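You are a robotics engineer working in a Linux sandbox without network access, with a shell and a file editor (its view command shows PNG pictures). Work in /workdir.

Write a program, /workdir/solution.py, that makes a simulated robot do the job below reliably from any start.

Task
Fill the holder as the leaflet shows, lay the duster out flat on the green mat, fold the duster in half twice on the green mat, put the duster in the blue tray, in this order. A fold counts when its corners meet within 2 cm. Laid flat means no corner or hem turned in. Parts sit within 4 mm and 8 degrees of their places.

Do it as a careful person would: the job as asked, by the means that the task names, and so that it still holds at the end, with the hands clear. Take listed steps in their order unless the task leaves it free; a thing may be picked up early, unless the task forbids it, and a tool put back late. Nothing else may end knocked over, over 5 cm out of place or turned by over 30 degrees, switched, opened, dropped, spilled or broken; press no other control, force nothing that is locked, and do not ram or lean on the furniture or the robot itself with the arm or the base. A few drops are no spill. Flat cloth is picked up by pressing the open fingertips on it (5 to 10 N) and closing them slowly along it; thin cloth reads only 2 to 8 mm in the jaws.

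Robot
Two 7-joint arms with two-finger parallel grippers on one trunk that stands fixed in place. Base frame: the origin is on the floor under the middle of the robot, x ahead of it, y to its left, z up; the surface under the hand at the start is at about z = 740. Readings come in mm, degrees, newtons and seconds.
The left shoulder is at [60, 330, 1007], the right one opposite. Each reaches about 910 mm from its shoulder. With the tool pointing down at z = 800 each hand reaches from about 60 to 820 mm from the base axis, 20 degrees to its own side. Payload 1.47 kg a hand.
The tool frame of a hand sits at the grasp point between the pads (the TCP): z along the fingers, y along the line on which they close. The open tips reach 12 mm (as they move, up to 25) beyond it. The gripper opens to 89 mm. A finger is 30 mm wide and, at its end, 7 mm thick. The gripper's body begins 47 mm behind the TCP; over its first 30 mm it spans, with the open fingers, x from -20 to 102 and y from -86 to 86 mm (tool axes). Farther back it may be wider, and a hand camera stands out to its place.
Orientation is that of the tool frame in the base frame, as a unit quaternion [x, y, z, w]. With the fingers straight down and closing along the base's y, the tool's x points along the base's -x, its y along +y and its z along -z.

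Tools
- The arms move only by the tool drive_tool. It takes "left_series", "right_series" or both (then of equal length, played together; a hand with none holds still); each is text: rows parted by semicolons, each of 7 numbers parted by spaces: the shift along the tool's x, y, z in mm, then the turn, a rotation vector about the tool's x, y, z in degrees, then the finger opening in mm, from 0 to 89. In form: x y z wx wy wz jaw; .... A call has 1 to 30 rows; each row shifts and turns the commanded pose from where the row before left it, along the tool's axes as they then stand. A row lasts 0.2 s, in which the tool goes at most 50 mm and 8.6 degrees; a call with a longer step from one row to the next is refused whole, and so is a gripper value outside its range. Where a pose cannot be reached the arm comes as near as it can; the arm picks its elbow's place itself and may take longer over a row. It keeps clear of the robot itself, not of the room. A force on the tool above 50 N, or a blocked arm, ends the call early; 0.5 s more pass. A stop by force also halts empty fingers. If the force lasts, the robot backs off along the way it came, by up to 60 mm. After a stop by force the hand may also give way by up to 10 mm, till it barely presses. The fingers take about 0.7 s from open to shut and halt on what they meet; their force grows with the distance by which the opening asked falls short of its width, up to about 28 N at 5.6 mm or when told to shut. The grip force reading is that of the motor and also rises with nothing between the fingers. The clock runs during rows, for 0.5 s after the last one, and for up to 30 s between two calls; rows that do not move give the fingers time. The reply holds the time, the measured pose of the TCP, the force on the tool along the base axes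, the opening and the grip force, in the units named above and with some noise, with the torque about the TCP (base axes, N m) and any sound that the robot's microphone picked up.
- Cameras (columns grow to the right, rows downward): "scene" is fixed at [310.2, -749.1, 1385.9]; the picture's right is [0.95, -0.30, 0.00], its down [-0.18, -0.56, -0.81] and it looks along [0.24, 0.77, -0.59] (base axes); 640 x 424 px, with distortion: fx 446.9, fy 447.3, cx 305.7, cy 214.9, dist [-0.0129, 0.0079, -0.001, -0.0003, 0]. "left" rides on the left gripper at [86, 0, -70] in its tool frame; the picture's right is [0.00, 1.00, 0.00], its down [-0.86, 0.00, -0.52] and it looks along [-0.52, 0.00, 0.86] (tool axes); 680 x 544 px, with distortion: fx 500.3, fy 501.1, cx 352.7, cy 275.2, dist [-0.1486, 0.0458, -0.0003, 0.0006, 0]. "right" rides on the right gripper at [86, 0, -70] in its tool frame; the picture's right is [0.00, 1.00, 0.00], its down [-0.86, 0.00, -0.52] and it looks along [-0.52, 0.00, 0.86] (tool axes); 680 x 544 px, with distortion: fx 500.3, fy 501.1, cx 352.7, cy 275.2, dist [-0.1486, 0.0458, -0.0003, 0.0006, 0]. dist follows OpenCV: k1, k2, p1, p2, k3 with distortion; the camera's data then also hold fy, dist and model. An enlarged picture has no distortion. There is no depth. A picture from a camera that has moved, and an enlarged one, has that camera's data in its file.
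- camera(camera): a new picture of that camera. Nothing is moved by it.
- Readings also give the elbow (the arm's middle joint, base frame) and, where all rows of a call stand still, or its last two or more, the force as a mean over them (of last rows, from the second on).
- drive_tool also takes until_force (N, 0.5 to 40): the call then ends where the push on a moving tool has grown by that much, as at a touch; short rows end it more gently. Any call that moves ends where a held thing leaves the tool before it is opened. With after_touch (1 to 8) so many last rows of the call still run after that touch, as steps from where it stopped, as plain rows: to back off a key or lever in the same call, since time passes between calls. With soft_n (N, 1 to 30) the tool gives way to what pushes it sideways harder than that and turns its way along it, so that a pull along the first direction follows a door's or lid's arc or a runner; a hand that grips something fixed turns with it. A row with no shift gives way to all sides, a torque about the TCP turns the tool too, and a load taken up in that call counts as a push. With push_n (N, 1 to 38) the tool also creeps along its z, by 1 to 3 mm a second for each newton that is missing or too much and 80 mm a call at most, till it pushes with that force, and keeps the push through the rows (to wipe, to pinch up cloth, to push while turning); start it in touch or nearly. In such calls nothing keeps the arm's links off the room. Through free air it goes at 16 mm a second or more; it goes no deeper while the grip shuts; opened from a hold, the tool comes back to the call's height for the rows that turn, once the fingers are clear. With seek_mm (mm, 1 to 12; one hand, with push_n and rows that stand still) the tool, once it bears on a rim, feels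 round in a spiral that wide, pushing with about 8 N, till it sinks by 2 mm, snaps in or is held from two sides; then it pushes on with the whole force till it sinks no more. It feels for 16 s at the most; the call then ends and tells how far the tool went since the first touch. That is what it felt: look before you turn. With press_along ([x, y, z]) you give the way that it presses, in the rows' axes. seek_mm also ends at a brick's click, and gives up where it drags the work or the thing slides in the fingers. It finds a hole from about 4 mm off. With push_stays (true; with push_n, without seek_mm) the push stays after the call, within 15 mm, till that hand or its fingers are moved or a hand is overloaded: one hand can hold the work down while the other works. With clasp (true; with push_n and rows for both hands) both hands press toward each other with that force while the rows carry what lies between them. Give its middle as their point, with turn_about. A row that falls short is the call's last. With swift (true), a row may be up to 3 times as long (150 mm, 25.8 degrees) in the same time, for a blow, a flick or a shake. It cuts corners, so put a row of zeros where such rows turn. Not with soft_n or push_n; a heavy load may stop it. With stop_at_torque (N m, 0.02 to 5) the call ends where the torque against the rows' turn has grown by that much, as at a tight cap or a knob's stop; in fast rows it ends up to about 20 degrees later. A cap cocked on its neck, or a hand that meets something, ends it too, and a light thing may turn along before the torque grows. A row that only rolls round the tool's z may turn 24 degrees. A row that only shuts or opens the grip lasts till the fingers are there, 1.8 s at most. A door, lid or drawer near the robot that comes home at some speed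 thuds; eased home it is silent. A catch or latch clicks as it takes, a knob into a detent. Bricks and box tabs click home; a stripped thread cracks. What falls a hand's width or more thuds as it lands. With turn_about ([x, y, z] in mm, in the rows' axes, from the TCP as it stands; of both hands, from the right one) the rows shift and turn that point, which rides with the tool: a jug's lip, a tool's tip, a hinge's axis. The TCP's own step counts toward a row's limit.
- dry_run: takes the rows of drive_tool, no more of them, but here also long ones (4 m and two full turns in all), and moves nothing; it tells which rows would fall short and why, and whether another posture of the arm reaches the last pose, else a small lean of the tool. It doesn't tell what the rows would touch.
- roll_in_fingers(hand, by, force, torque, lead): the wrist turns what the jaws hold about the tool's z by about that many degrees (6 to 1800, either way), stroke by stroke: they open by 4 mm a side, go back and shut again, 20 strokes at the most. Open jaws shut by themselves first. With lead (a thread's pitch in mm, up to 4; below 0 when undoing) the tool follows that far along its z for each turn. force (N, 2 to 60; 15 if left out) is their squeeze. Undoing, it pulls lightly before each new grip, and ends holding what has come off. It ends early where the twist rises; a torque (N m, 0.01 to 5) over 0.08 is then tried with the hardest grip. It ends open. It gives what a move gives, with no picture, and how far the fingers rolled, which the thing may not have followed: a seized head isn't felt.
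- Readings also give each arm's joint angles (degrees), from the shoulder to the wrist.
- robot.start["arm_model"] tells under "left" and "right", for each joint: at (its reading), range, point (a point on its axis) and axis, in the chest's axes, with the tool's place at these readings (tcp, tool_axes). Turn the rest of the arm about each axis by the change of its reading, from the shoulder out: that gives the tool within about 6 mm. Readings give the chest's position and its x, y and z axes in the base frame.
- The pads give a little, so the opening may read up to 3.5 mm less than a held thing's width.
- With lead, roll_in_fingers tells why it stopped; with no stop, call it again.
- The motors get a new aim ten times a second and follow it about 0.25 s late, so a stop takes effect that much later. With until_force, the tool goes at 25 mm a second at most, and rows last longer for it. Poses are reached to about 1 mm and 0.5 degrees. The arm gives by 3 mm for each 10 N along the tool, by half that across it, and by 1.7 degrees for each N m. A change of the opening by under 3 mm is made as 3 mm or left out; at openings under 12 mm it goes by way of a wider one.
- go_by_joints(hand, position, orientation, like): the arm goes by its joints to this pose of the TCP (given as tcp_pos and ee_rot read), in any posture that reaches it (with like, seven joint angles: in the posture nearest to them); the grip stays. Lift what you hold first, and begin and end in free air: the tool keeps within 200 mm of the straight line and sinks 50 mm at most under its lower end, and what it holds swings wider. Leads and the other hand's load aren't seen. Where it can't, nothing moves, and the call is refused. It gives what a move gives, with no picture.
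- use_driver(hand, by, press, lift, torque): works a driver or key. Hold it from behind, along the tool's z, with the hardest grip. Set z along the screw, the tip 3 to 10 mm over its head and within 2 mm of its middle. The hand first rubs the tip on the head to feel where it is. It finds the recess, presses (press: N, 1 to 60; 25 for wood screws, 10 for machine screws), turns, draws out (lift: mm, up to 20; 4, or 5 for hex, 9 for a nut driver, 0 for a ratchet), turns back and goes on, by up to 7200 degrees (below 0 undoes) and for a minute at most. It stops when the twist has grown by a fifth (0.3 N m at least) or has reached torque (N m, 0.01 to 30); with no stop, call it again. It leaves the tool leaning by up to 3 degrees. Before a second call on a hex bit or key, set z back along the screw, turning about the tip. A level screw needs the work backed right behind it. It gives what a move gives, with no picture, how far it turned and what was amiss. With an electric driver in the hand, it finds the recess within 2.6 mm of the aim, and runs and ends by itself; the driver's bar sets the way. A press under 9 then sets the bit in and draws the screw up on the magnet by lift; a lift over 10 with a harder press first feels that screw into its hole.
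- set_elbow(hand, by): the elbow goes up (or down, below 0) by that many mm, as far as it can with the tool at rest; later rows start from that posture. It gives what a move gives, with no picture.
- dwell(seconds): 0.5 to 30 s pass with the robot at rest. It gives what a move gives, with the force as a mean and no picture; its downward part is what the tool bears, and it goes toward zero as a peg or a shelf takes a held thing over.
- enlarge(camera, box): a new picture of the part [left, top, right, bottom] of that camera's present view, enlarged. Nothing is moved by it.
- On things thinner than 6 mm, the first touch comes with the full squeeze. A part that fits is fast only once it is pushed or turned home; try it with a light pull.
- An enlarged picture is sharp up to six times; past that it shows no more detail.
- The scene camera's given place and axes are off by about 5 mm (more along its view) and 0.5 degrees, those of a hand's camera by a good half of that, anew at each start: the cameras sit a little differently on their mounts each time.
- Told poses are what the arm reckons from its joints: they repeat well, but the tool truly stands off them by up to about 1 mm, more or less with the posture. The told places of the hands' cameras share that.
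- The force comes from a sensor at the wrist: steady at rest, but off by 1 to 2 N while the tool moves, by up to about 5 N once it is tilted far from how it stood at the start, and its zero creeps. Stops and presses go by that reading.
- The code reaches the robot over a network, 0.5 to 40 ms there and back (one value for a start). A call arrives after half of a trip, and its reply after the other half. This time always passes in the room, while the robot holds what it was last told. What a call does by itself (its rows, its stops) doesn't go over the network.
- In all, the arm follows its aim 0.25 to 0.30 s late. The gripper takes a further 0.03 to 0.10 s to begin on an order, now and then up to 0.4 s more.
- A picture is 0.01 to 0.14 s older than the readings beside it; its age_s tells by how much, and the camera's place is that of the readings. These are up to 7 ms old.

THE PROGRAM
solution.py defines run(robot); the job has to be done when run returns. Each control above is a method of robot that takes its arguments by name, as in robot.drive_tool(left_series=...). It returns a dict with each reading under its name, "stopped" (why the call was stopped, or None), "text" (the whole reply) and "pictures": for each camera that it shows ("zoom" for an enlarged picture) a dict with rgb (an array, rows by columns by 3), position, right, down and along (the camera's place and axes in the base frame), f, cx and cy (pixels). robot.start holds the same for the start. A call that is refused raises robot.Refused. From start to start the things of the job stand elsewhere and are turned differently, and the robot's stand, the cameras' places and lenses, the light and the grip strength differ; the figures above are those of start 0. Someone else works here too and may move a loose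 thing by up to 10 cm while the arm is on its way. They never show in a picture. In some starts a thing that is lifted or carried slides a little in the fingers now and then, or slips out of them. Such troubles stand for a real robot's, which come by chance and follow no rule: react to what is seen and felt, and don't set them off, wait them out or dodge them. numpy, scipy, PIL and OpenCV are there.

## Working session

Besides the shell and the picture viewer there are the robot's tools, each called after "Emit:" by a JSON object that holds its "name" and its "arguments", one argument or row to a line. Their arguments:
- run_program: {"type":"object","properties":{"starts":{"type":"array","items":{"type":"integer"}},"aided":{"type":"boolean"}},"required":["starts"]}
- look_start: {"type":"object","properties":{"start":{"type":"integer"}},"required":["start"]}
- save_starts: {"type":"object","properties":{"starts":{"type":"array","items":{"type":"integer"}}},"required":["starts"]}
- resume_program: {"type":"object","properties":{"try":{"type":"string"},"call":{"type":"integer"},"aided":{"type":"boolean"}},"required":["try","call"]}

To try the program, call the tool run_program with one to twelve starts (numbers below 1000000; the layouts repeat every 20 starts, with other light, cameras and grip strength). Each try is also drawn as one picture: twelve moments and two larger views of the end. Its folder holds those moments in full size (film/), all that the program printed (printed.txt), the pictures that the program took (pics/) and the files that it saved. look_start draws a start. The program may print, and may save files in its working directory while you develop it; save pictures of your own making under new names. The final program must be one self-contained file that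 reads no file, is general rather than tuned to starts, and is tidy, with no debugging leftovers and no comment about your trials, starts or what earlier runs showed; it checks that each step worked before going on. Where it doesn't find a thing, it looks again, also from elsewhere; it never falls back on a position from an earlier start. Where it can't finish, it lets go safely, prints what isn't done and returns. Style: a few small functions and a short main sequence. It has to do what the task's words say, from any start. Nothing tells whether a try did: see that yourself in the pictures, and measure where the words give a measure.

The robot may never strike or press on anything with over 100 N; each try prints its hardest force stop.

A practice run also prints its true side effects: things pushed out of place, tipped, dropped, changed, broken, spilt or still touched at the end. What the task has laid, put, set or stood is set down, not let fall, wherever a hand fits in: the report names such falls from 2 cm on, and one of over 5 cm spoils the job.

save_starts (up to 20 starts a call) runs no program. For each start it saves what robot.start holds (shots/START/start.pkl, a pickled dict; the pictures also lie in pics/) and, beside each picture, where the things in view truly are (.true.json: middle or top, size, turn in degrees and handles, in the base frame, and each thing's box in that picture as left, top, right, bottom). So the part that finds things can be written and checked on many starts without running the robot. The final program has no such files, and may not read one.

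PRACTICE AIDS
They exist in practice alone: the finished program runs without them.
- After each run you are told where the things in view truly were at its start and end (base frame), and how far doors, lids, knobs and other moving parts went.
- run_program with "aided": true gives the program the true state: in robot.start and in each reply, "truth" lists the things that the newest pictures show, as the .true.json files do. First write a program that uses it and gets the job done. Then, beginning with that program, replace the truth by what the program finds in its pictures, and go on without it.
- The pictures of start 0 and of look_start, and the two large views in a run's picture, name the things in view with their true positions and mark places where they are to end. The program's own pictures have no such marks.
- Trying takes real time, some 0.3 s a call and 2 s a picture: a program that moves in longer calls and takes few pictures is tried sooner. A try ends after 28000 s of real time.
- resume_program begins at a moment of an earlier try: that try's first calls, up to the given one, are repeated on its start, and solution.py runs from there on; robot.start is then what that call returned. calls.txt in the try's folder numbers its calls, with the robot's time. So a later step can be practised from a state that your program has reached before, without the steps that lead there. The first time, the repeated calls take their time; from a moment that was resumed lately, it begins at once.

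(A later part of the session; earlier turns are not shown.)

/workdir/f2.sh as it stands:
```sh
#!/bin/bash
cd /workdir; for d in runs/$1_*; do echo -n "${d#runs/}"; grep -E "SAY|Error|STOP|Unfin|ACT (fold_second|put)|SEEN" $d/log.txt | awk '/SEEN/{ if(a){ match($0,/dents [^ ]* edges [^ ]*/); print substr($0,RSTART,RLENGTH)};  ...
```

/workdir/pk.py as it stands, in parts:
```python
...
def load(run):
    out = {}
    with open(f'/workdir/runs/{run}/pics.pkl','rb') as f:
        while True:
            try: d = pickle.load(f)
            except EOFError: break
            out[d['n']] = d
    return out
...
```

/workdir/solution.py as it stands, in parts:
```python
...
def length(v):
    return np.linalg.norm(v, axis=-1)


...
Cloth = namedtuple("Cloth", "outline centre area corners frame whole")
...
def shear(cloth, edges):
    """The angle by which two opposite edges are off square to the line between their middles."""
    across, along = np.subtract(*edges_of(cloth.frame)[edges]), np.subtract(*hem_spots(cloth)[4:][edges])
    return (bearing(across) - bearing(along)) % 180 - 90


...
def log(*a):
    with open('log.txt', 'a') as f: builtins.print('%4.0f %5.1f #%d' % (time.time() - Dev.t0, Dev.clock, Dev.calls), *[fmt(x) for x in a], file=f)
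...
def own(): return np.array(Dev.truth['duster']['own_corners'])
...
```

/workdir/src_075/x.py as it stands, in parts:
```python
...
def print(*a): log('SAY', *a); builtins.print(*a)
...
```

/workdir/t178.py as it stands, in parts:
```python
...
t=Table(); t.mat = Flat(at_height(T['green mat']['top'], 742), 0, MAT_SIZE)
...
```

View /workdir/v/a.jpg

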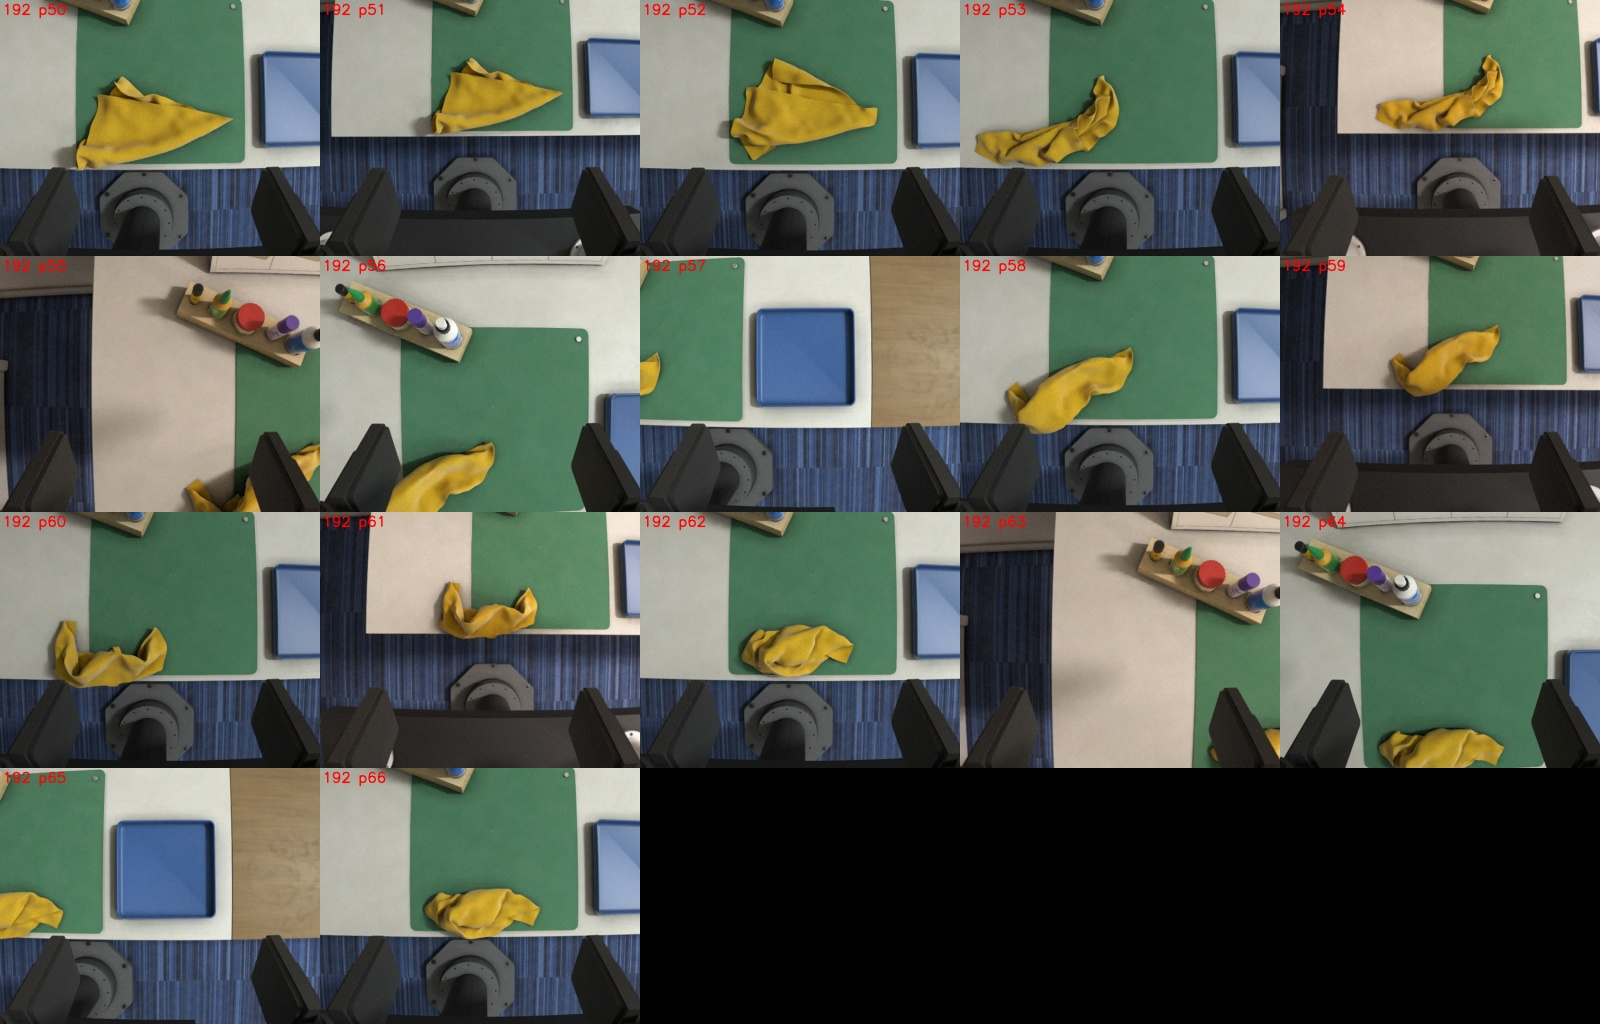

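```bash
cd /workdir; cat > g1.py <<'E'
import glob,re,json,sys,numpy as np
import solution as S
for f in sorted(glob.glob('runs/083_*/log.txt')):
    L=open(f).read().split('\n'); out=[]
    for k,l in enumerate(L):
        if 'SEEN' in l:
            a=float(re.search(r'area (\S+)',l).group(1)); fl=json.loads(re.search(r'flaws (\S+)',l).group(1))
            if a>0.93 and max(fl)<=16:
                fr=np.c_[np.array(json.loads(l.split('frame ')[1]),float),np.zeros(4)]
                c=S.Cloth(None,None,0,[],fr,True); t=L[k-1]; own=np.array(json.loads(re.search(r'\[\[.*\]\]',t).group(0)))
                d=[int(S.length(own[:,:2]-p[:2]).min()) for p in fr]; z=[int(own[np.argmin(S.length(own[:,:2]-p[:2])),2]-743) for p in fr]
                nxt=[m for m in L[k:] if '>>' in m][:1]
                print(f[14:17],re.search(r'p\d+',l).group(0),a,fl,'sh %.1f'%S.shear(c,[0,2]),'d',d,'z',z,t.split('open')[1].split('sides')[0],nxt[0].split('>>')[1] if nxt else '')
E
python3 g1.py; for r in 069 075; do ./f2.sh $r | grep -oE "^[0-9]+_start[0-9]+|PUT|d\[[^ ]* e\[[^ ]*|u \[.*top [0-9]+" | tr '\n' ' ' | sed -E 's/([0-9]+_start)/\n\1/g; s/(top [0-9]+) /\1\n   /g' ; done | cut -c1-200
```

```text
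181 p34 0.95 [5, 4, 16, 4, -4, -1, -3, 0] sh -2.7 d [10, 5, 13, 8] z [13, 10, 9, 11]  0.94 top 760.00   wipe
181 p35 0.99 [7, 3, 4, 1, -5, -4, -3, -2] sh -0.6 d [13, 4, 4, 7] z [13, 11, 5, 9]  0.98 top 756.00   fold
181 p58 0.98 [13, 3, 14, 4, -2, -3, -4, -4] sh 1.1 d [17, 2, 20, 5] z [7, 6, 10, 0]  0.96 top 765.00   spread
181 p62 0.98 [4, 16, 9, 14, -5, -3, -4, -3] sh 0.5 d [10, 16, 6, 22] z [11, 9, 10, 7]  0.97 top 754.00   wipe
181 p63 0.97 [4, 11, 11, 12, -4, -5, -1, -5] sh 0.8 d [12, 11, 10, 21] z [12, 2, 12, 7]  0.96 top 755.00   wipe
181 p64 1.0 [3, 11, 10, 5, -5, -4, -4, -3] sh -0.5 d [10, 11, 8, 9] z [11, 2, 12, 6]  0.98 top 755.00   wipe
181 p65 0.95 [6, 10, 6, 5, -5, 5, 0, 5] sh 3.2 d [11, 12, 2, 9] z [11, 2, 4, 6]  0.95 top 754.00   spread
181 p66 0.98 [11, 3, 13, 9, -2, -2, -2, -2] sh -1.3 d [17, 3, 13, 10] z [8, 4, 14, 0]  0.96 top 757.00   wipe
181 p67 0.99 [11, 3, 4, 8, -2, -3, -2, -3] sh -1.0 d [16, 3, 4, 9] z [8, 4, 6, 0]  0.98 top 755.00   wipe
181 p70 0.98 [2, 11, 10, 11, -3, -4, -3, -5] sh -1.2 d [10, 11, 10, 13] z [12, 2, 13, 5]  0.97 top 756.00   wipe
182 p47 0.95 [5, 2, 13, 3, -3, -1, -1, -1] sh -0.0 d [7, 9, 20, 8] z [13, 8, 9, 2]  0.95 top 757.00   wipe
182 p48 0.94 [6, 5, 9, 3, -1, 0, -1, 0] sh -0.3 d [8, 10, 12, 7] z [13, 8, 12, 2]  0.95 top 757.00   spread
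182 p52 0.96 [7, 3, 12, 2, -3, 0, -3, 0] sh -0.1 d [7, 9, 18, 9] z [13, 4, 18, 2]  0.95 top 761.00   wipe
182 p70 0.95 [6, 5, 5, 5, -1, -6, -1, -5] sh 0.9 d [10, 11, 11, 5] z [16, 0, 0, 3]  0.95 top 759.00   fold
183 p31 0.97 [9, 4, 4, 3, -2, -4, -3, -4] sh -1.1 d [12, 3, 2, 6] z [0, 9, 0, 14]  0.98 top 757.00   wipe
183 p32 0.96 [8, 5, 6, 2, 2, 0, -4, 0] sh 1.5 d [3, 4, 2, 4] z [-2, 7, 0, 14]  0.97 top 757.00   spread
183 p33 0.98 [4, 5, 3, 4, -1, -1, -4, -2] sh -0.4 d [1, 8, 1, 8] z [0, 10, 0, 14]  0.98 top 757.00   fold
183 p60 0.95 [8, 5, 16, 11, -5, 1, -4, 1] sh 1.3 d [13, 7, 21, 12] z [18, 13, 8, 0]  0.96 top 761.00   spread
184 p37 0.96 [2, 4, 1, 11, -2, -1, -2, -1] sh -1.1 d [5, 3, 2, 12] z [0, 0, 4, 11]  0.99 top 754.00   wipe
184 p38 0.95 [1, 5, 1, 3, -2, 1, -2, 1] sh -2.4 d [5, 4, 2, 0] z [0, 0, 4, 11]  0.98 top 754.00   fold
184 p61 0.95 [2, 5, 7, 7, -2, -4, -2, -4] sh 0.8 d [6, 7, 7, 6] z [0, 7, 0, 6]  0.96 top 757.00   fold
185 p31 0.97 [9, 5, 4, 3, -4, -3, -3, -3] sh -1.8 d [18, 4, 6, 8] z [18, 3, 0, 0]  0.98 top 761.00   wipe
185 p32 0.97 [3, 5, 4, 3, -3, -2, -3, 0] sh -1.3 d [5, 4, 7, 8] z [17, 3, 0, 0]  0.98 top 760.00   fold
185 p58 0.96 [1, 12, 3, 1, -3, -1, -4, -1] sh -0.7 d [6, 14, 5, 5] z [11, 16, 0, 12]  0.96 top 759.00   wipe
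185 p59 0.97 [1, 5, 3, 1, -3, -2, -3, -2] sh -0.8 d [7, 6, 6, 6] z [11, 11, 0, 12]  0.97 top 757.00   fold
187 p34 0.94 [8, 4, 15, 6, 2, -3, 2, -3] sh 0.4 d [14, 2, 20, 12] z [29, 7, 15, 10]  0.93 top 772.00   wipe
187 p35 0.97 [8, 4, 10, 2, -1, -3, -4, -4] sh 1.1 d [11, 1, 17, 8] z [26, 7, 15, 10]  0.96 top 769.00   spread
187 p41 0.96 [9, 1, 14, 2, -1, 1, -3, 1] sh 0.7 d [19, 5, 22, 13] z [17, 7, 19, 18]  0.95 top 762.00   wipe
187 p42 0.96 [10, 1, 14, 2, -1, 2, -2, 2] sh 0.8 d [20, 5, 22, 13] z [17, 7, 19, 18]  0.95 top 762.00   spread
189 p40 0.94 [4, 3, 3, 6, -2, 0, -2, 0] sh -1.2 d [1, 5, 5, 4] z [0, 3, 6, 6]  0.98 top 752.00   fold
193 p35 0.96 [15, 4, 4, 4, -2, -2, -3, -2] sh 1.1 d [21, 5, 6, 3] z [0, -2, 0, 13]  0.97 top 757.00   spread
193 p41 0.98 [9, 12, 6, 9, -4, -3, -2, -4] sh -0.7 d [12, 24, 11, 9] z [10, 12, 0, 11]  0.98 top 755.00   spread
193 p50 0.97 [8, 9, 7, 7, -2, -3, -3, -3] sh -0.0 d [5, 12, 5, 3] z [-2, 5, -2, 0]  0.98 top 755.00   spread
193 p54 0.95 [7, 10, 15, 5, -1, -5, -1, -5] sh 0.3 d [5, 20, 11, 4] z [0, 12, -12, 12]  0.96 top 755.00   spread
193 p55 0.96 [5, 9, 8, 10, -2, -3, -3, -3] sh 0.1 d [5, 14, 16, 5] z [0, 10, 11, 0]  0.97 top 754.00   spread
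193 p56 0.96 [6, 6, 5, 6, -3, 0, -3, 0] sh 0.3 d [8, 18, 11, 2] z [0, 10, 17, 8]  0.96 top 760.00   fold
194 p31 0.95 [4, 3, 4, 4, -3, -2, -4, -2] sh -3.1 d [8, 2, 4, 7] z [6, 5, 3, 9]  0.96 top 757.00   fold
194 p50 0.96 [3, 5, 4, 2, -1, -5, -3, 0] sh 2.5 d [10, 1, 4, 3] z [15, 0, 8, 7]  0.96 top 765.00   fold
194 p66 0.97 [7, 6, 8, 3, -4, -4, -4, -1] sh -0.3 d [6, 5, 8, 8] z [2, 0, 9, 10]  0.98 top 756.00   wipe
194 p67 0.98 [6, 6, 6, 3, -4, -4, -4, -1] sh -0.1 d [6, 5, 6, 7] z [2, 0, 8, 10]  0.98 top 756.00   fold
196 p42 0.95 [6, 9, 4, 4, -3, -2, -2, -2] sh -0.6 d [4, 14, 2, 1] z [15, 8, 0, 17]  0.98 top 760.00   wipe
196 p46 0.94 [11, 4, 3, 5, 0, 1, 0, 1] sh 1.4 d [11, 5, 5, 4] z [0, 0, 0, 15]  0.97 top 758.00   spread
196 p47 0.94 [4, 3, 3, 12, -1, 2, -1, 2] sh -0.1 d [5, 7, 7, 12] z [11, 6, 2, 16]  0.95 top 759.00   wipe
196 p53 0.94 [1, 9, 4, 11, -1, 0, -1, 0] sh -0.7 d [6, 14, 5, 6] z [12, 12, 0, 13]  0.96 top 757.00   wipe
196 p54 0.95 [2, 10, 3, 3, -1, -2, -1, -2] sh -1.0 d [7, 15, 5, 5] z [11, 12, 0, 12]  0.98 top 756.00   fold
199 p65 0.94 [8, 6, 13, 9, -1, 5, 0, 5] sh 3.7 d [9, 3, 16, 17] z [0, -1, 17, 16]  0.93 top 760.00   wipe
199 p66 0.97 [7, 7, 12, 3, -3, 0, 0, 1] sh -1.9 d [8, 5, 15, 7] z [0, 0, 19, 11]  0.96 top 762.00   spread
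199 p73 0.98 [10, 8, 16, 9, -2, -4, -2, -7] sh 1.7 d [17, 5, 19, 12] z [18, 0, 18, 23]  0.99 top 766.00   wipe
199 p74 0.97 [10, 9, 10, 10, -1, -5, -2, -6] sh 1.5 d [17, 7, 6, 11] z [18, 0, 12, 24]  0.98 top 767.00   wipe
199 p75 0.97 [11, 9, 9, 9, -1, -5, -2, -7] sh 1.7 d [17, 6, 7, 11] z [18, 0, 12, 24]  0.98 top 767.00   spread
199 p76 0.98 [10, 8, 16, 15, -3, -5, -3, -5] sh -0.1 d [15, 7, 25, 19] z [14, 0, 0, 16]  0.97 top 759.00   wipe
199 p77 0.97 [9, 8, 13, 14, -3, -3, -2, -5] sh 1.0 d [15, 7, 15, 16] z [14, 0, -2, 11]  0.97 top 757.00   wipe
199 p88 0.94 [7, 14, 8, 10, -3, -4, -3, -5] sh 1.1 d [9, 17, 9, 36] z [0, 13, 13, 21]  0.95 top 772.00   wipe

069_start140 d[3,5,3,4] e[148,141,140,141] u [-14,7,5,2] v [1,-8,-4,-2] z [0,5,5,4] gap 23/24 top 21
   PUT d[7,9,4,5] e[141,145,138,151] u [-16,-5,-6,-13] v [-10,-20,-15,-8] z [2,21,23,8] gap 15/24 top 31
   PUT d[6,6,8,10] e[138,148,136,152] u [-18,-6,-6,-22] v [-6,-16,-13,-14] z [2,19,22,10] gap 16/24 top 29
   d[5,26,16,3] e[168,163,147,139] u [-33,1,-20,-25] v [-7,-27,-31,-24] z [6,10,5,13] gap 40/43 top 28
   
069_start141 d[3,10,5,3] e[138,227,139,214] d[4,5,28,6] e[143,152,153,141] u [-28,-1,-24,-36] v [-2,-31,-4,-5] z [0,10,4,3] gap 44/48 top 24
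   
069_start142 
069_start143 d[5,25,15,5] e[165,161,153,142] u [-35,-6,-30,-30] v [-3,-26,-24,-24] z [5,11,12,19] gap 37/40 top 22
   d[2,7,19,5] e[142,236,142,206] d[9,44,19,9] e[176,168,161,144] u [-57,-38,-7,-46] v [-32,-36,-44,-8] z [0,0,0,0] gap 52/58 top 22
   
069_start144 d[3,9,24,5] e[138,149,160,141] u [-30,-5,-28,-26] v [-11,-24,-5,-3] z [0,0,1,8] gap 30/32 top 19
   PUT d[5,25,7,4] e[151,159,138,141] u [-22,-3,-35,-36] v [-10,-20,-3,0] z [2,7,5,10] gap 38/41 top 22
   d[8,19,6,6] e[146,154,150,131] u [-18,-6,-3,-19] v [-18,-25,-5,-2] z [1,0,0,2] gap 26/26 top 20
   PUT d[13,3,9,7] e[140,153,132,134] u [-13,-2,-1,-26] v [0,-8,4,4] z [5,3,10,6] gap 27/27 top 41
   d[5,4,12,3] e[139,142,150,140] u [-24,-6,-5,-21] v [-1,-10,-13,-6] z [0,5,5,10] gap 23/24 top 29
   PUT d[3,9,4,2] e[146,148,136,140] u [-16,-5,-4,-14] v [4,-3,-4,-3] z [2,11,12,18] gap 15/18 top 24
   
069_start146 d[4,7,3,5] e[145,141,144,141] u [-14,-3,-1,-6] v [-3,-10,-10,-4] z [1,3,3,6] gap 15/15 top 15
   PUT d[13,41,72,40] e[158,230,164,206] d[6,10,5,3] e[155,141,139,142] u [-18,-4,-1,-16] v [-3,-9,-15,-5] z [5,2,5,5] gap 21/21 top 26
   PUT d[8,2,4,9] e[143,136,140,147] u [-10,-7,-4,-26] v [-7,-8,-14,1] z [7,9,10,3] gap 26/28 top 28
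   
069_start147 d[9,15,13,5] e[164,148,151,141] u [-38,-28,-2,-28] v [-12,-13,-14,-2] z [0,1,0,14] gap 36/36 top 19
   
069_start149 d[5,6,10,3] e[146,141,151,144] u [-19,-4,-1,-16] v [-1,-10,-13,-11] z [2,4,5,23] gap 22/24 top 28
   PUT d[9,10,12,30] e[206,147,264,162] 
069_start152 d[7,9,21,3] e[163,151,147,138] u [-27,-23,4,-29] v [-14,-17,-8,-5] z [1,2,0,8] gap 34/35 top 21
   d[5,13,12,4] e[149,146,138,140] u [-12,5,5,-8] v [-10,-19,-14,-6] z [1,3,3,0] gap 19/20 top 24
   PUT d[17,4,3,4] e[151,138,137,145] u [-9,-4,-5,-27] v [-19,-24,-23,-13] z [6,9,9,2] gap 26/28 top 24
   
069_start153 d[3,5,7,4] e[142,142,153,142] u [-15,-2,1,-13] v [-4,-16,-11,-5] z [0,0,5,9] gap 17/18 top 23
   PUT d[51,13,44,44] e[226,139,232,167] d[3,5,8,5] e[141,144,153,142] u [-13,-2,-1,-19] v [-6,-18,-12,-7] z [4,6,11,8] gap 21/21 top 23
   PUT d[43,39,40,3] e[197,213,155,180] 
069_start156 d[6,14,3,3] e[149,151,140,142] u [-10,-5,-2,-14] v [-12,-13,-15,-4] z [0,2,2,12] gap 16/19 top 23
   PUT d[17,27,55,35] e[139,211,158,201] d[5,14,23,4] e[169,148,153,140] u [-32,-4,-28,-32] v [-1,-13,-10,-7] z [0,1,10,14] gap 30/31 top 21
   PUT d[25,16,2,7] e[154,163,134,169] u [-31,-6,-33,-49] v [-8,-29,-28,-25] z [24,14,34,21] gap 43/44 top 35
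   PUT d[12,3,4,8] e[137,155,135,174] u [-23,-13,-31,-63] v [-1,-14,-14,-12] z [2,27,19,14] gap 50/52 top 29
   
069_start159 d[5,14,6,3] e[153,145,143,142] u [-18,1,-3,-12] v [-10,-15,-18,-6] z [0,7,12,8] gap 19/21 top 26
   PUT d[33,10,10,7] e[162,146,147,154] u [-20,-10,-14,-36] v [-31,-37,-41,-6] z [2,25,29,3] gap 42/51 top 32
   PUT d[34,15,11,7] e[163,149,150,155] u [-18,-10,-13,-37] v [-32,-39,-44,-4] z [2,26,30,2] gap 46/55 top 31
   d[7,10,3,2] e[140,148,143,142] u [-12,-4,2,0] v [-7,-11,-7,-1] z [0,0,3,1] gap 14/14 top 20
   PUT d[5,13,5,3] e[142,149,144,141] u [-13,-5,1,-2] v [-4,-8,-4,1] z [0,0,4,2] gap 14/15 top 18
   PUT d[14,53,51,10] e[196,181,198,131] 
075_start160 d[6,18,3,12] e[166,152,141,140] u [-51,-33,-9,-19] v [-10,-16,-28,-17] z [0,1,5,9] gap 46/49 top 19
   d[9,11,3,13] e[154,141,138,140] u [-21,-12,-5,-19] v [-7,-11,-21,-7] z [-3,0,2,7] gap 21/22 top 22
   PUT d[9,26,12,18] e[149,175,140,151] u [-41,-34,-10,-23] v [-15,-21,-50,-42] z [27,29,4,9] gap 46/55 top 30
   PUT d[10,26,13,20] e[144,179,140,158] u [-38,-33,-8,-23] v [-11,-17,-55,-43] z [23,26,2,8] gap 53/59 top 31
   
075_start162 d[4,8,2,5] e[145,143,140,139] u [-9,-3,-2,-6] v [-3,-4,-11,0] z [4,4,4,12] gap 11/14 top 17
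   PUT d[10,6,4,6] e[144,137,139,140] u [-12,-7,-5,-13] v [-7,-8,-13,-11] z [29,32,29,42] gap 9/15 top 43
   PUT d[7,12,2,14] e[144,142,136,137] u [-13,-8,-6,-11] v [-6,-9,-11,-5] z [15,18,13,20] gap 8/10 top 32
   d[10,38,13,11] e[166,167,147,138] u [-43,-33,-7,-40] v [-4,-16,-39,-31] z [9,12,0,3] gap 51/57 top 21
   
075_start165 d[5,8,5,3] e[151,142,142,142] u [-10,-4,0,-14] v [-5,-9,-15,-5] z [0,5,5,6] gap 17/18 top 19
   PUT d[3,9,5,6] e[147,139,141,142] u [-9,-3,0,-12] v [-8,-11,-14,-6] z [19,18,19,22] gap 15/16 top 25
   
075_start166 d[7,40,20,4] e[171,175,151,139] d[4,5,3,3] e[143,142,139,139] u [-9,1,-1,-5] v [-2,-6,-8,-10] z [0,0,6,15] gap 11/17 top 16
   PUT d[4,5,4,7] e[143,143,140,137] u [-4,2,0,-7] v [1,-3,-4,-4] z [2,2,9,18] gap 9/18 top 19
   
075_start168 d[9,27,25,8] e[160,142,161,134] 
075_start170 d[4,2,15,4] e[137,148,148,138] u [-19,0,0,-13] v [-1,-18,-14,-28] z [0,1,3,6] gap 28/30 top 25
   
075_start171 d[4,6,12,2] e[141,225,143,205] 
075_start173 d[4,8,10,2] e[143,224,142,200] d[4,5,6,6] e[140,141,152,140] u [-20,-4,-3,-19] v [-4,-13,-6,-2] z [0,3,6,11] gap 19/21 top 21
   PUT 
075_start174 d[5,12,6,4] e[152,145,140,140] u [-19,0,0,-12] v [-5,-10,-12,-1] z [0,2,3,1] gap 20/21 top 23
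   PUT d[2,9,5,7] e[148,139,139,142] u [-13,1,1,-12] v [-4,-9,-15,-4] z [18,11,15,21] gap 17/18 top 32
   d[4,4,9,2] e[140,143,146,139] u [-11,-3,-3,-8] v [-7,-9,-11,-3] z [6,5,12,16] gap 10/14 top 18
   PUT d[3,5,5,6] e[139,147,138,140] u [-7,-2,-2,-10] v [1,-2,-4,1] z [8,7,15,18] gap 10/14 top 20
   
075_start175 d[17,26,11,9] e[165,152,136,140] u [-31,-4,-6,-29] v [-40,-35,-28,-7] z [0,1,1,0] gap 37/40 top 34
   d[45,13,25,12] e[150,128,160,116] 
075_start177 d[8,27,5,5] e[168,152,141,143] u [-29,-3,0,-37] v [-4,-25,-23,-2] z [0,2,4,0] gap 42/45 top 24
   d[4,6,3,3] e[144,140,139,142] u [-13,1,1,-2] v [3,-5,-3,0] z [0,0,4,7] gap 17/17 top 21
   PUT d[3,9,5,14] e[147,149,137,139] u [-8,3,0,-7] v [4,-4,-10,-8] z [2,3,9,10] gap 17/19 top 23
   d[8,6,5,2] e[132,219,139,220] d[2,11,13,9] e[141,248,141,214] 
075_start178 
```

```bash
cd /workdir; cp -r src src_083; cat sub.py; grep -nE ">> fold|ACT fold|SEEN p3[3-9]" runs/083_start183/log.txt | cut -c1-80 | head; grep -nE ">> fold|ACT fold" runs/083_start18[159]/log.txt | cut -c1-90; python3 - <<'E'
import pickle
import glob
s=pickle.load(open(glob.glob('/workdir/shots/*/start.pkl')[0],'rb'))
print([j['range'] for j in s['arm_model']['left']['joints']] if 'joints' in s['arm_model']['left'] else s['arm_model']['left'].keys())
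E
```

```text
import re
class F:
    def __init__(s, p): s.p = '/workdir/src/' + p; s.s = open(s.p).read()
    def sub(s, name, new):
        m = re.search(r'^(def|class) %s[(:].*?(?=^\S|\Z)' % name, s.s, re.S | re.M); assert m, name
        s.s = s.s[:m.start()] + (new.strip('\n') + '\n\n\n' if new.strip() else '') + s.s[m.end():]; s.save()
    def rep(s, a, b):
        assert s.s.count(a) == 1, (s.s.count(a), a); s.s = s.s.replace(a, b); s.save()
    def save(s): open(s.p, 'w').write(s.s)
366: 766 331.1 #183 SEEN p33 area 0.98 flaws [4,5,3,4,-1,-1,-4,-2] dents [4,5,3,
368: 766 331.1 #183 >> fold
401: 942 376.6 #199 ACT fold_first None
405: 948 380.4 #201 SEEN p36 area 0.50 flaws [127,127,130,130,-3,131,-3,131] den
409: 950 380.4 #202 >> fold
462:1260 447.0 #231 ACT fold_second None
466:1265 451.2 #233 SEEN p39 area 0.26 flaws [128,127,127,128,129,126,129,126] d
runs/083_start181/log.txt:317: 626 294.2 #157 >> fold
runs/083_start181/log.txt:350: 769 335.4 #173 ACT fold_first None
runs/083_start181/log.txt:358: 778 339.1 #176 >> fold
runs/083_start181/log.txt:411:1161 412.8 #205 ACT fold_second None
runs/083_start185/log.txt:312: 735 304.0 #154 >> fold
runs/083_start185/log.txt:345: 912 349.6 #170 ACT fold_first None
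runs/083_start185/log.txt:353: 920 353.4 #173 >> fold
runs/083_start185/log.txt:412:1222 425.9 #207 ACT fold_second None
runs/083_start185/log.txt:740:2070 786.0 #363 >> fold
runs/083_start185/log.txt:773:2169 825.9 #379 ACT fold_first None
runs/083_start185/log.txt:781:2176 829.8 #382 >> fold
runs/083_start185/log.txt:833:2442 891.0 #410 ACT fold_second None
runs/083_start189/log.txt:499:1390 490.9 #231 >> fold
runs/083_start189/log.txt:532:1503 537.9 #247 ACT fold_first None
runs/083_start189/log.txt:542:1515 548.1 #252 >> fold
runs/083_start189/log.txt:596:1717 621.7 #281 ACT fold_second None
dict_keys(['at', 'range', 'point', 'axis', 'slides', 'tcp', 'tool_axes'])
```

```bash
cd /workdir; python3 - <<'E'
import pickle,glob
s=pickle.load(open(glob.glob('/workdir/shots/*/start.pkl')[0],'rb')); print(s['arm_model']['left']['range'])
E
sed -n '409,490p' runs/083_start183/log.txt | cut -c1-150; grep -n "def look_at_tray" -A22 src/*.py | cut -d- -f3- | head -40; grep -n "^class Table" -A30 src/2_vision.py | cut -c1-150
```

```text
[[-175.0, 175.0], [-116.0, 118.0], [-175.0, 175.0], [-3.0, 181.0], [-175.0, 175.0], [-95.0, 178.0], [-175.0, 175.0]]
 950 380.4 #202 >> fold
 954 384.0 #203   mv l [430.1,399.8,1060.3,180.0,-15.1,-0.1] F [0.0,0.4,0.4] w 89.00 q [8,-34,-16,135,-8,62,-4]
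 954 384.0 #203   mv r [412.4,-42.8,1085.6,90.0,-31.0,0.3] F [0.3,0.0,-0.1] w 88.30 q [-75,-52,84,79,22,110,101]
 963 389.5 #205   mv l [430.0,399.9,1060.3,180.0,-15.1,-0.1] F [0.1,0.5,0.3] w 89.00 q [8,-34,-16,135,-8,62,-4]
 963 389.5 #205   mv r [412.0,22.3,1086.6,-90.0,-31.0,0.2] F [0.2,-0.1,0.0] w 88.30 q [15,-12,18,117,34,60,-70]
 964 389.5 #206 EXACT [[482.0,128.5],[343.2,132.4],[343.1,-148.3],[478.8,-149.6]] [[349,128,743],[346,-150,743],[345,-149,745],[351,124,755]]
 965 389.5 #206 SAY pinch k0.7
 965 389.5 #206 SAY pinch s [4,2] [1,-1] 278
 970 394.3 #207   mv l [429.0,-12.1,802.3,178.9,0.1,0.5] F [0.0,0.3,0.0] w 70.10 q [28,21,16,121,-8,40,47]
 970 394.3 #207   mv r [430.9,-400.0,1058.3,179.9,-15.1,-0.3] F [0.0,0.2,-0.1] w 88.30 q [-26,-32,10,135,11,62,-20]
 970 394.3 #207 approach {left:(2.76 [430.4,-9.6,770.3,178.9,0.0,0.0] 70 [0.0,0.0,0.0] 6.50)} 30 -> True
 977 396.8 #208   mv l [431.1,-9.7,763.1,178.9,0.2,-0.1] F [0.0,0.8,1.6] w 70.10 q [29,26,14,121,-10,35,49] until_force
 977 396.8 #208   mv touch
 984 398.2 #209   mv l [431.2,-9.9,762.6,178.9,0.1,0.0] F [-1.3,0.9,6.1] w 70.40 q [29,26,14,121,-10,35,49] push_n
1016 403.3 #210   mv l [431.7,-10.5,769.4,179.2,-0.2,0.2] F [0.3,0.0,6.6] w 15.70 q [29,25,14,121,-10,35,49] push_n
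1022 404.1 #211   mv l [430.5,-9.1,771.8,179.2,0.0,-0.3] F [0.1,0.4,0.3] w 15.40 q [29,24,14,121,-10,36,49]
1029 405.2 #212   mv l [430.7,-9.1,771.8,179.2,0.0,-0.3] F [0.1,0.2,0.5] w 7.00 q [29,24,14,121,-10,36,49]
1029 405.2 #212 SAY pinch pre 7.00
1036 406.4 #213   mv l [430.7,-9.1,771.8,179.2,0.0,-0.3] F [0.0,0.3,0.2] w 24.00 q [29,24,14,121,-10,36,49]
1040 407.5 #214   mv l [430.7,-9.1,816.3,179.2,-0.1,-0.3] F [0.2,0.3,0.0] w 24.00 q [28,19,15,120,-8,42,47]
1043 409.9 #215   mv l [354.8,103.0,900.5,179.5,-23.7,0.2] F [0.0,0.7,0.4] w 46.10 q [25,-26,19,159,-16,28,56]
1043 409.9 #215   mv r [474.5,-120.4,900.0,179.3,24.1,0.4] F [0.6,0.3,0.5] w 45.40 q [-8,24,36,100,-3,81,29]
1045 411.6 #216   mv l [352.8,-9.0,818.5,179.9,-24.1,0.2] F [0.0,0.4,0.4] w 46.10 q [18,7,35,141,-54,28,100]
1045 411.6 #216   mv r [473.5,-9.4,819.4,179.7,23.8,-0.0] F [0.3,0.1,-0.3] w 45.40 q [5,41,36,91,-8,73,41]
1045 411.6 #216 approach {left:(55.56 [353.3,-8.3,774.3,179.7,-24.0,0.0] 46 [0.0,0.0,0.0] 6.50) right:(55.56 [474.3,-10.3,774.3,179.7,24.0,0.0] 46 [0.
1053 414.6 #217   mv l [353.6,-8.6,771.0,179.5,-23.9,-0.1] F [0.1,0.8,1.9] w 46.10 q [21,16,31,139,-70,28,113] until_force
1053 414.6 #217   mv r [474.9,-10.3,771.1,179.6,23.7,-0.1] F [0.3,0.2,1.3] w 45.40 q [6,45,33,92,-10,68,41] until_force
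1053 414.6 #217   mv touch
1061 415.9 #218   mv l [354.1,-8.6,770.8,179.5,-23.9,0.0] F [-0.7,1.0,3.0] w 46.10 q [21,16,30,139,-70,28,113] push_n
1061 415.9 #218   mv r [474.6,-10.3,771.1,179.7,24.0,-0.3] F [1.0,-0.3,4.3] w 46.10 q [6,46,33,92,-10,68,41] push_n
1067 416.7 #219   mv l [354.2,-7.8,775.5,179.5,-23.9,-0.1] F [0.1,0.7,0.3] w 46.10 q [21,15,31,139,-69,28,111]
1067 416.7 #219   mv r [473.9,-10.8,774.3,179.9,24.2,-0.4] F [0.2,0.0,0.1] w 45.40 q [6,45,34,92,-10,69,40]
1068 416.7 #220 SAY pinch r [5,1] [1,-1] 232
1079 418.7 #221   mv r [474.0,-10.6,774.7,179.9,24.2,-0.4] F [0.3,0.0,0.1] w 13.40 q [6,45,34,92,-10,69,40]
1092 420.4 #222   mv r [474.1,-10.4,775.5,179.7,24.4,-0.4] F [-0.1,-0.5,3.2] w 4.50 q [6,45,34,92,-10,69,40]
1092 420.4 #222 SAY pinch r 4.50
1168 431.6 #223   mv l [354.2,-8.0,775.6,179.5,-24.0,-0.1] F [0.1,0.7,0.6] w 12.50 q [21,15,31,139,-69,28,111]
1176 432.7 #224   mv l [354.2,-8.0,775.9,179.5,-24.0,-0.2] F [0.2,0.9,1.1] w 6.40 q [21,15,31,139,-68,28,111]
1176 432.7 #224 SAY pinch l 6.40
1177 432.7 #225 SAY pinch g [9,1] [1,-1] 220
1183 433.7 #226   mv l [356.0,-8.2,793.1,179.5,-24.0,-0.2] F [0.0,0.6,0.1] w 5.80 q [19,12,32,140,-63,28,106]
1183 433.7 #226   mv r [471.7,-11.0,792.9,179.7,24.4,-0.4] F [0.5,-0.2,-0.3] w 3.80 q [5,43,34,93,-9,70,40]
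1214 438.5 #227   mv l [264.8,43.6,925.9,97.3,-23.0,16.4] F [0.3,0.3,-0.2] w 5.80 q [64,-26,-23,152,23,48,-58]
1214 438.5 #227   mv r [264.8,-72.6,925.1,84.7,23.6,15.6] F [0.4,0.2,-0.2] w 3.80 q [-6,-34,36,151,52,70,93]
1245 442.6 #228   mv l [463.9,42.7,777.9,90.3,-24.0,-0.4] F [0.0,0.5,1.1] w 5.10 q [62,23,-32,129,65,35,-112]
1245 442.6 #228   mv r [462.3,-73.6,777.4,90.3,24.3,-0.2] F [0.0,0.0,0.9] w 3.80 q [-9,21,37,136,30,19,87]
1245 442.6 #228 HELD (5.10 3.80) 96 
1252 443.9 #229   mv l [477.4,42.5,777.5,90.4,-23.8,-0.4] F [0.2,0.4,0.0] w 32.00 q [61,25,-32,126,64,36,-111]
1252 443.9 #229   mv r [475.8,-73.6,776.3,90.6,24.2,-0.1] F [0.2,-0.2,-0.3] w 32.00 q [-8,23,35,133,28,21,88]
1256 444.9 #230   mv l [483.5,42.8,786.0,90.3,-23.9,-0.3] F [0.2,0.3,0.1] w 32.00 q [61,24,-33,125,63,37,-110]
1256 444.9 #230   mv r [482.3,-73.5,785.4,90.6,24.2,-0.1] F [0.3,-0.2,-0.3] w 32.00 q [-8,22,34,132,27,22,88]
1260 447.0 #231   mv l [482.8,152.5,899.3,90.3,-24.0,-0.4] F [0.3,0.3,-0.1] w 32.00 q [62,-1,-47,133,32,46,-98]
1260 447.0 #231   mv r [481.1,-184.1,899.2,90.7,24.2,-0.4] F [0.2,0.0,-0.3] w 32.00 q [-18,-2,28,133,34,49,76]
1260 447.0 #231 ACT fold_second None
1264 451.2 #232   mv l [429.7,400.2,1060.7,-179.7,-15.2,0.3] F [0.5,0.6,0.4] w 89.00 q [13,-35,-20,135,-11,63,-1]
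1264 451.2 #232   mv r [324.2,-14.7,1106.2,179.7,-30.9,-0.1] F [0.3,-0.2,-0.2] w 89.00 q [8,-39,42,128,2,61,47]
1265 451.2 #233 TRUE  [[355,44,743],[351,42,745],[354,45,748],[368,50,743]] open 0.26 top 757.00 sides [5,5,16,14]
1265 451.2 #233 SEEN p39 area 0.26 flaws [128,127,127,128,129,126,129,126] dents [4,5,3,3] edges [145,140,141,139] frame [[495,56],[350,48],[360,-92],
1266 451.2 #234 SAY STACK u [-18,-5,0,-4] v [1,-4,-6,-3] z [0,0,2,5] gap 19/19 top 15
1268 451.2 #236 >> put_away
1271 454.0 #237   mv l [429.8,400.0,1060.5,180.0,-15.1,-0.4] F [0.3,0.7,0.3] w 89.00 q [13,-35,-20,135,-11,63,-1]
1271 454.0 #237   mv r [482.1,-267.5,1105.4,-179.8,-31.1,-0.2] F [0.3,0.0,-0.3] w 89.00 q [4,-33,5,136,-2,46,10]
1272 454.0 #238 fit_flat (pic41) blue ([573.0,-268.0,760.0] 6 (190 190)) -> (([573.8,-267.7,759.4] 4.86 (190 190)) 0.95)
1272 454.0 #238 see_tray (pic41) -> ([573.8,-267.7,759.4] 4.86 (190 190))
1276 457.8 #239   mv l [430.4,400.5,1059.4,-179.9,-14.7,0.3] F [0.2,0.5,0.2] w 89.00 q [13,-34,-20,135,-11,63,-1]
1276 457.8 #239   mv r [489.7,-74.3,799.1,-131.3,0.3,-0.1] F [0.1,-0.2,-0.4] w 41.60 q [21,20,10,121,-5,39,-14]
1276 457.8 #239 approach {right:(4.56 [490.3,-73.5,770.3,-131.2,0.0,0.0] 42 [-15.8,13.8,-0.0] 6.50)} 30 -> True
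1277 458.5 #240   mv l [430.4,400.6,1059.4,-179.9,-14.7,0.3] F [0.4,0.6,0.3] w 89.00 q [13,-34,-20,135,-11,63,-1]
1284 460.8 #241   mv r [490.8,-72.2,769.9,-131.3,-0.2,0.1] F [0.4,0.1,1.1] w 41.60 q [22,24,9,121,-7,35,-13] until_force
1284 460.8 #241   mv touch
1291 462.1 #242   mv r [490.8,-71.7,768.9,-131.3,-0.4,0.0] F [-1.1,-0.4,6.7] w 41.90 q [22,24,9,121,-6,34,-13] push_n
1314 464.7 #243   mv r [477.1,-59.4,769.9,-131.5,-0.5,0.1] F [1.2,-1.6,5.5] w 3.50 q [23,23,10,123,-7,34,-11] push_n
1325 465.6 #244   mv r [474.7,-59.5,783.9,-131.5,-0.5,0.1] F [0.3,-0.1,-0.7] w 3.50 q [23,21,10,123,-6,36,-11]
1415 472.0 #245   mv r [630.9,-315.6,781.2,-129.9,0.4,0.2] F [0.4,-0.3,0.6] w 3.50 q [0,33,2,104,-2,43,-47]
1415 472.0 #245 HELD (3.50)  
1423 473.4 #246   mv r [641.5,-324.3,780.8,-129.9,0.4,0.1] F [-0.1,0.1,-0.1] w 31.70 q [-1,35,2,100,-2,45,-48]
1425 474.3 #247   mv r [646.2,-327.9,788.6,-129.9,0.3,0.1] F [0.0,-0.2,-0.6] w 31.70 q [-1,35,2,99,-2,46,-49]
1427 476.4 #248   mv r [559.9,-438.5,900.6,-129.9,0.3,0.1] F [0.0,0.0,-0.4] w 31.70 q [-10,12,-2,114,0,55,-62]
1429 479.2 #249   mv l [430.1,400.5,1060.7,-179.7,-15.1,0.1] F [0.4,0.3,0.3] w 89.00 q [13,-34,-20,135,-11,63,-1]
1429 479.2 #249   mv r [481.7,-267.9,1104.7,180.0,-30.9,-0.1] F [0.1,-0.1,-0.3] w 88.30 q [-10,-35,17,136,9,47,2]
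1431 479.2 #250 fit_flat (pic42) blue ([573.0,-271.0,760.0] 6 (190 190)) -> (([573.5,-268.7,759.5] 4.80 (190 190)) 0.86)
1431 479.2 #250 see_tray (pic42) -> ([573.5,-268.7,759.5] 4.80 (190 190))
src/4_holder.py:108:def look_at_tray(arms, table):
    """Find the tray anew, from as many places as it takes; tell whether it was seen."""
    hand, pictures = "left" if table.tray.centre[1] > 0 else "right", []
    for x, y, z in ((-55, 0, 450), (-60, 120, 540), (30, -90, 540)):
        arms.travel_alone(hand, view_pose(hand, table.tray.centre + [x, y, z]), jaw=OPEN, settle=1)
        pictures.append(arms.look(hand))
        if table.see_tray(pictures):
            return True
    return False


# ---------------------------------------------------------------- filling the holder

PAD = np.array([0.0, 0.0, 12.0])
POKES = np.array([(0, 0), (1.6, 0), (-1.6, 0), (0, 1.6), (0, -1.6), (3.2, 0), (-3.2, 0)])


def best_pose(hand, place, lean, jaw, obstacles, yaws=range(0, 360, 10)):
    """The cost and the pose of the best way to bring the pads to a place."""
    poses = [pose_with(PAD, place, yaw, lean) for yaw in yaws]
    costs = [max(strain(hand, pose), strain(hand, shifted(pose, 110 * UP))) for pose in poses]
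    costs = [cost + (crowding(pose, jaw, obstacles) if cost < 100 else 200) for cost, pose in zip(costs, poses)]
    return min(costs), poses[np.argmin(costs)]
```

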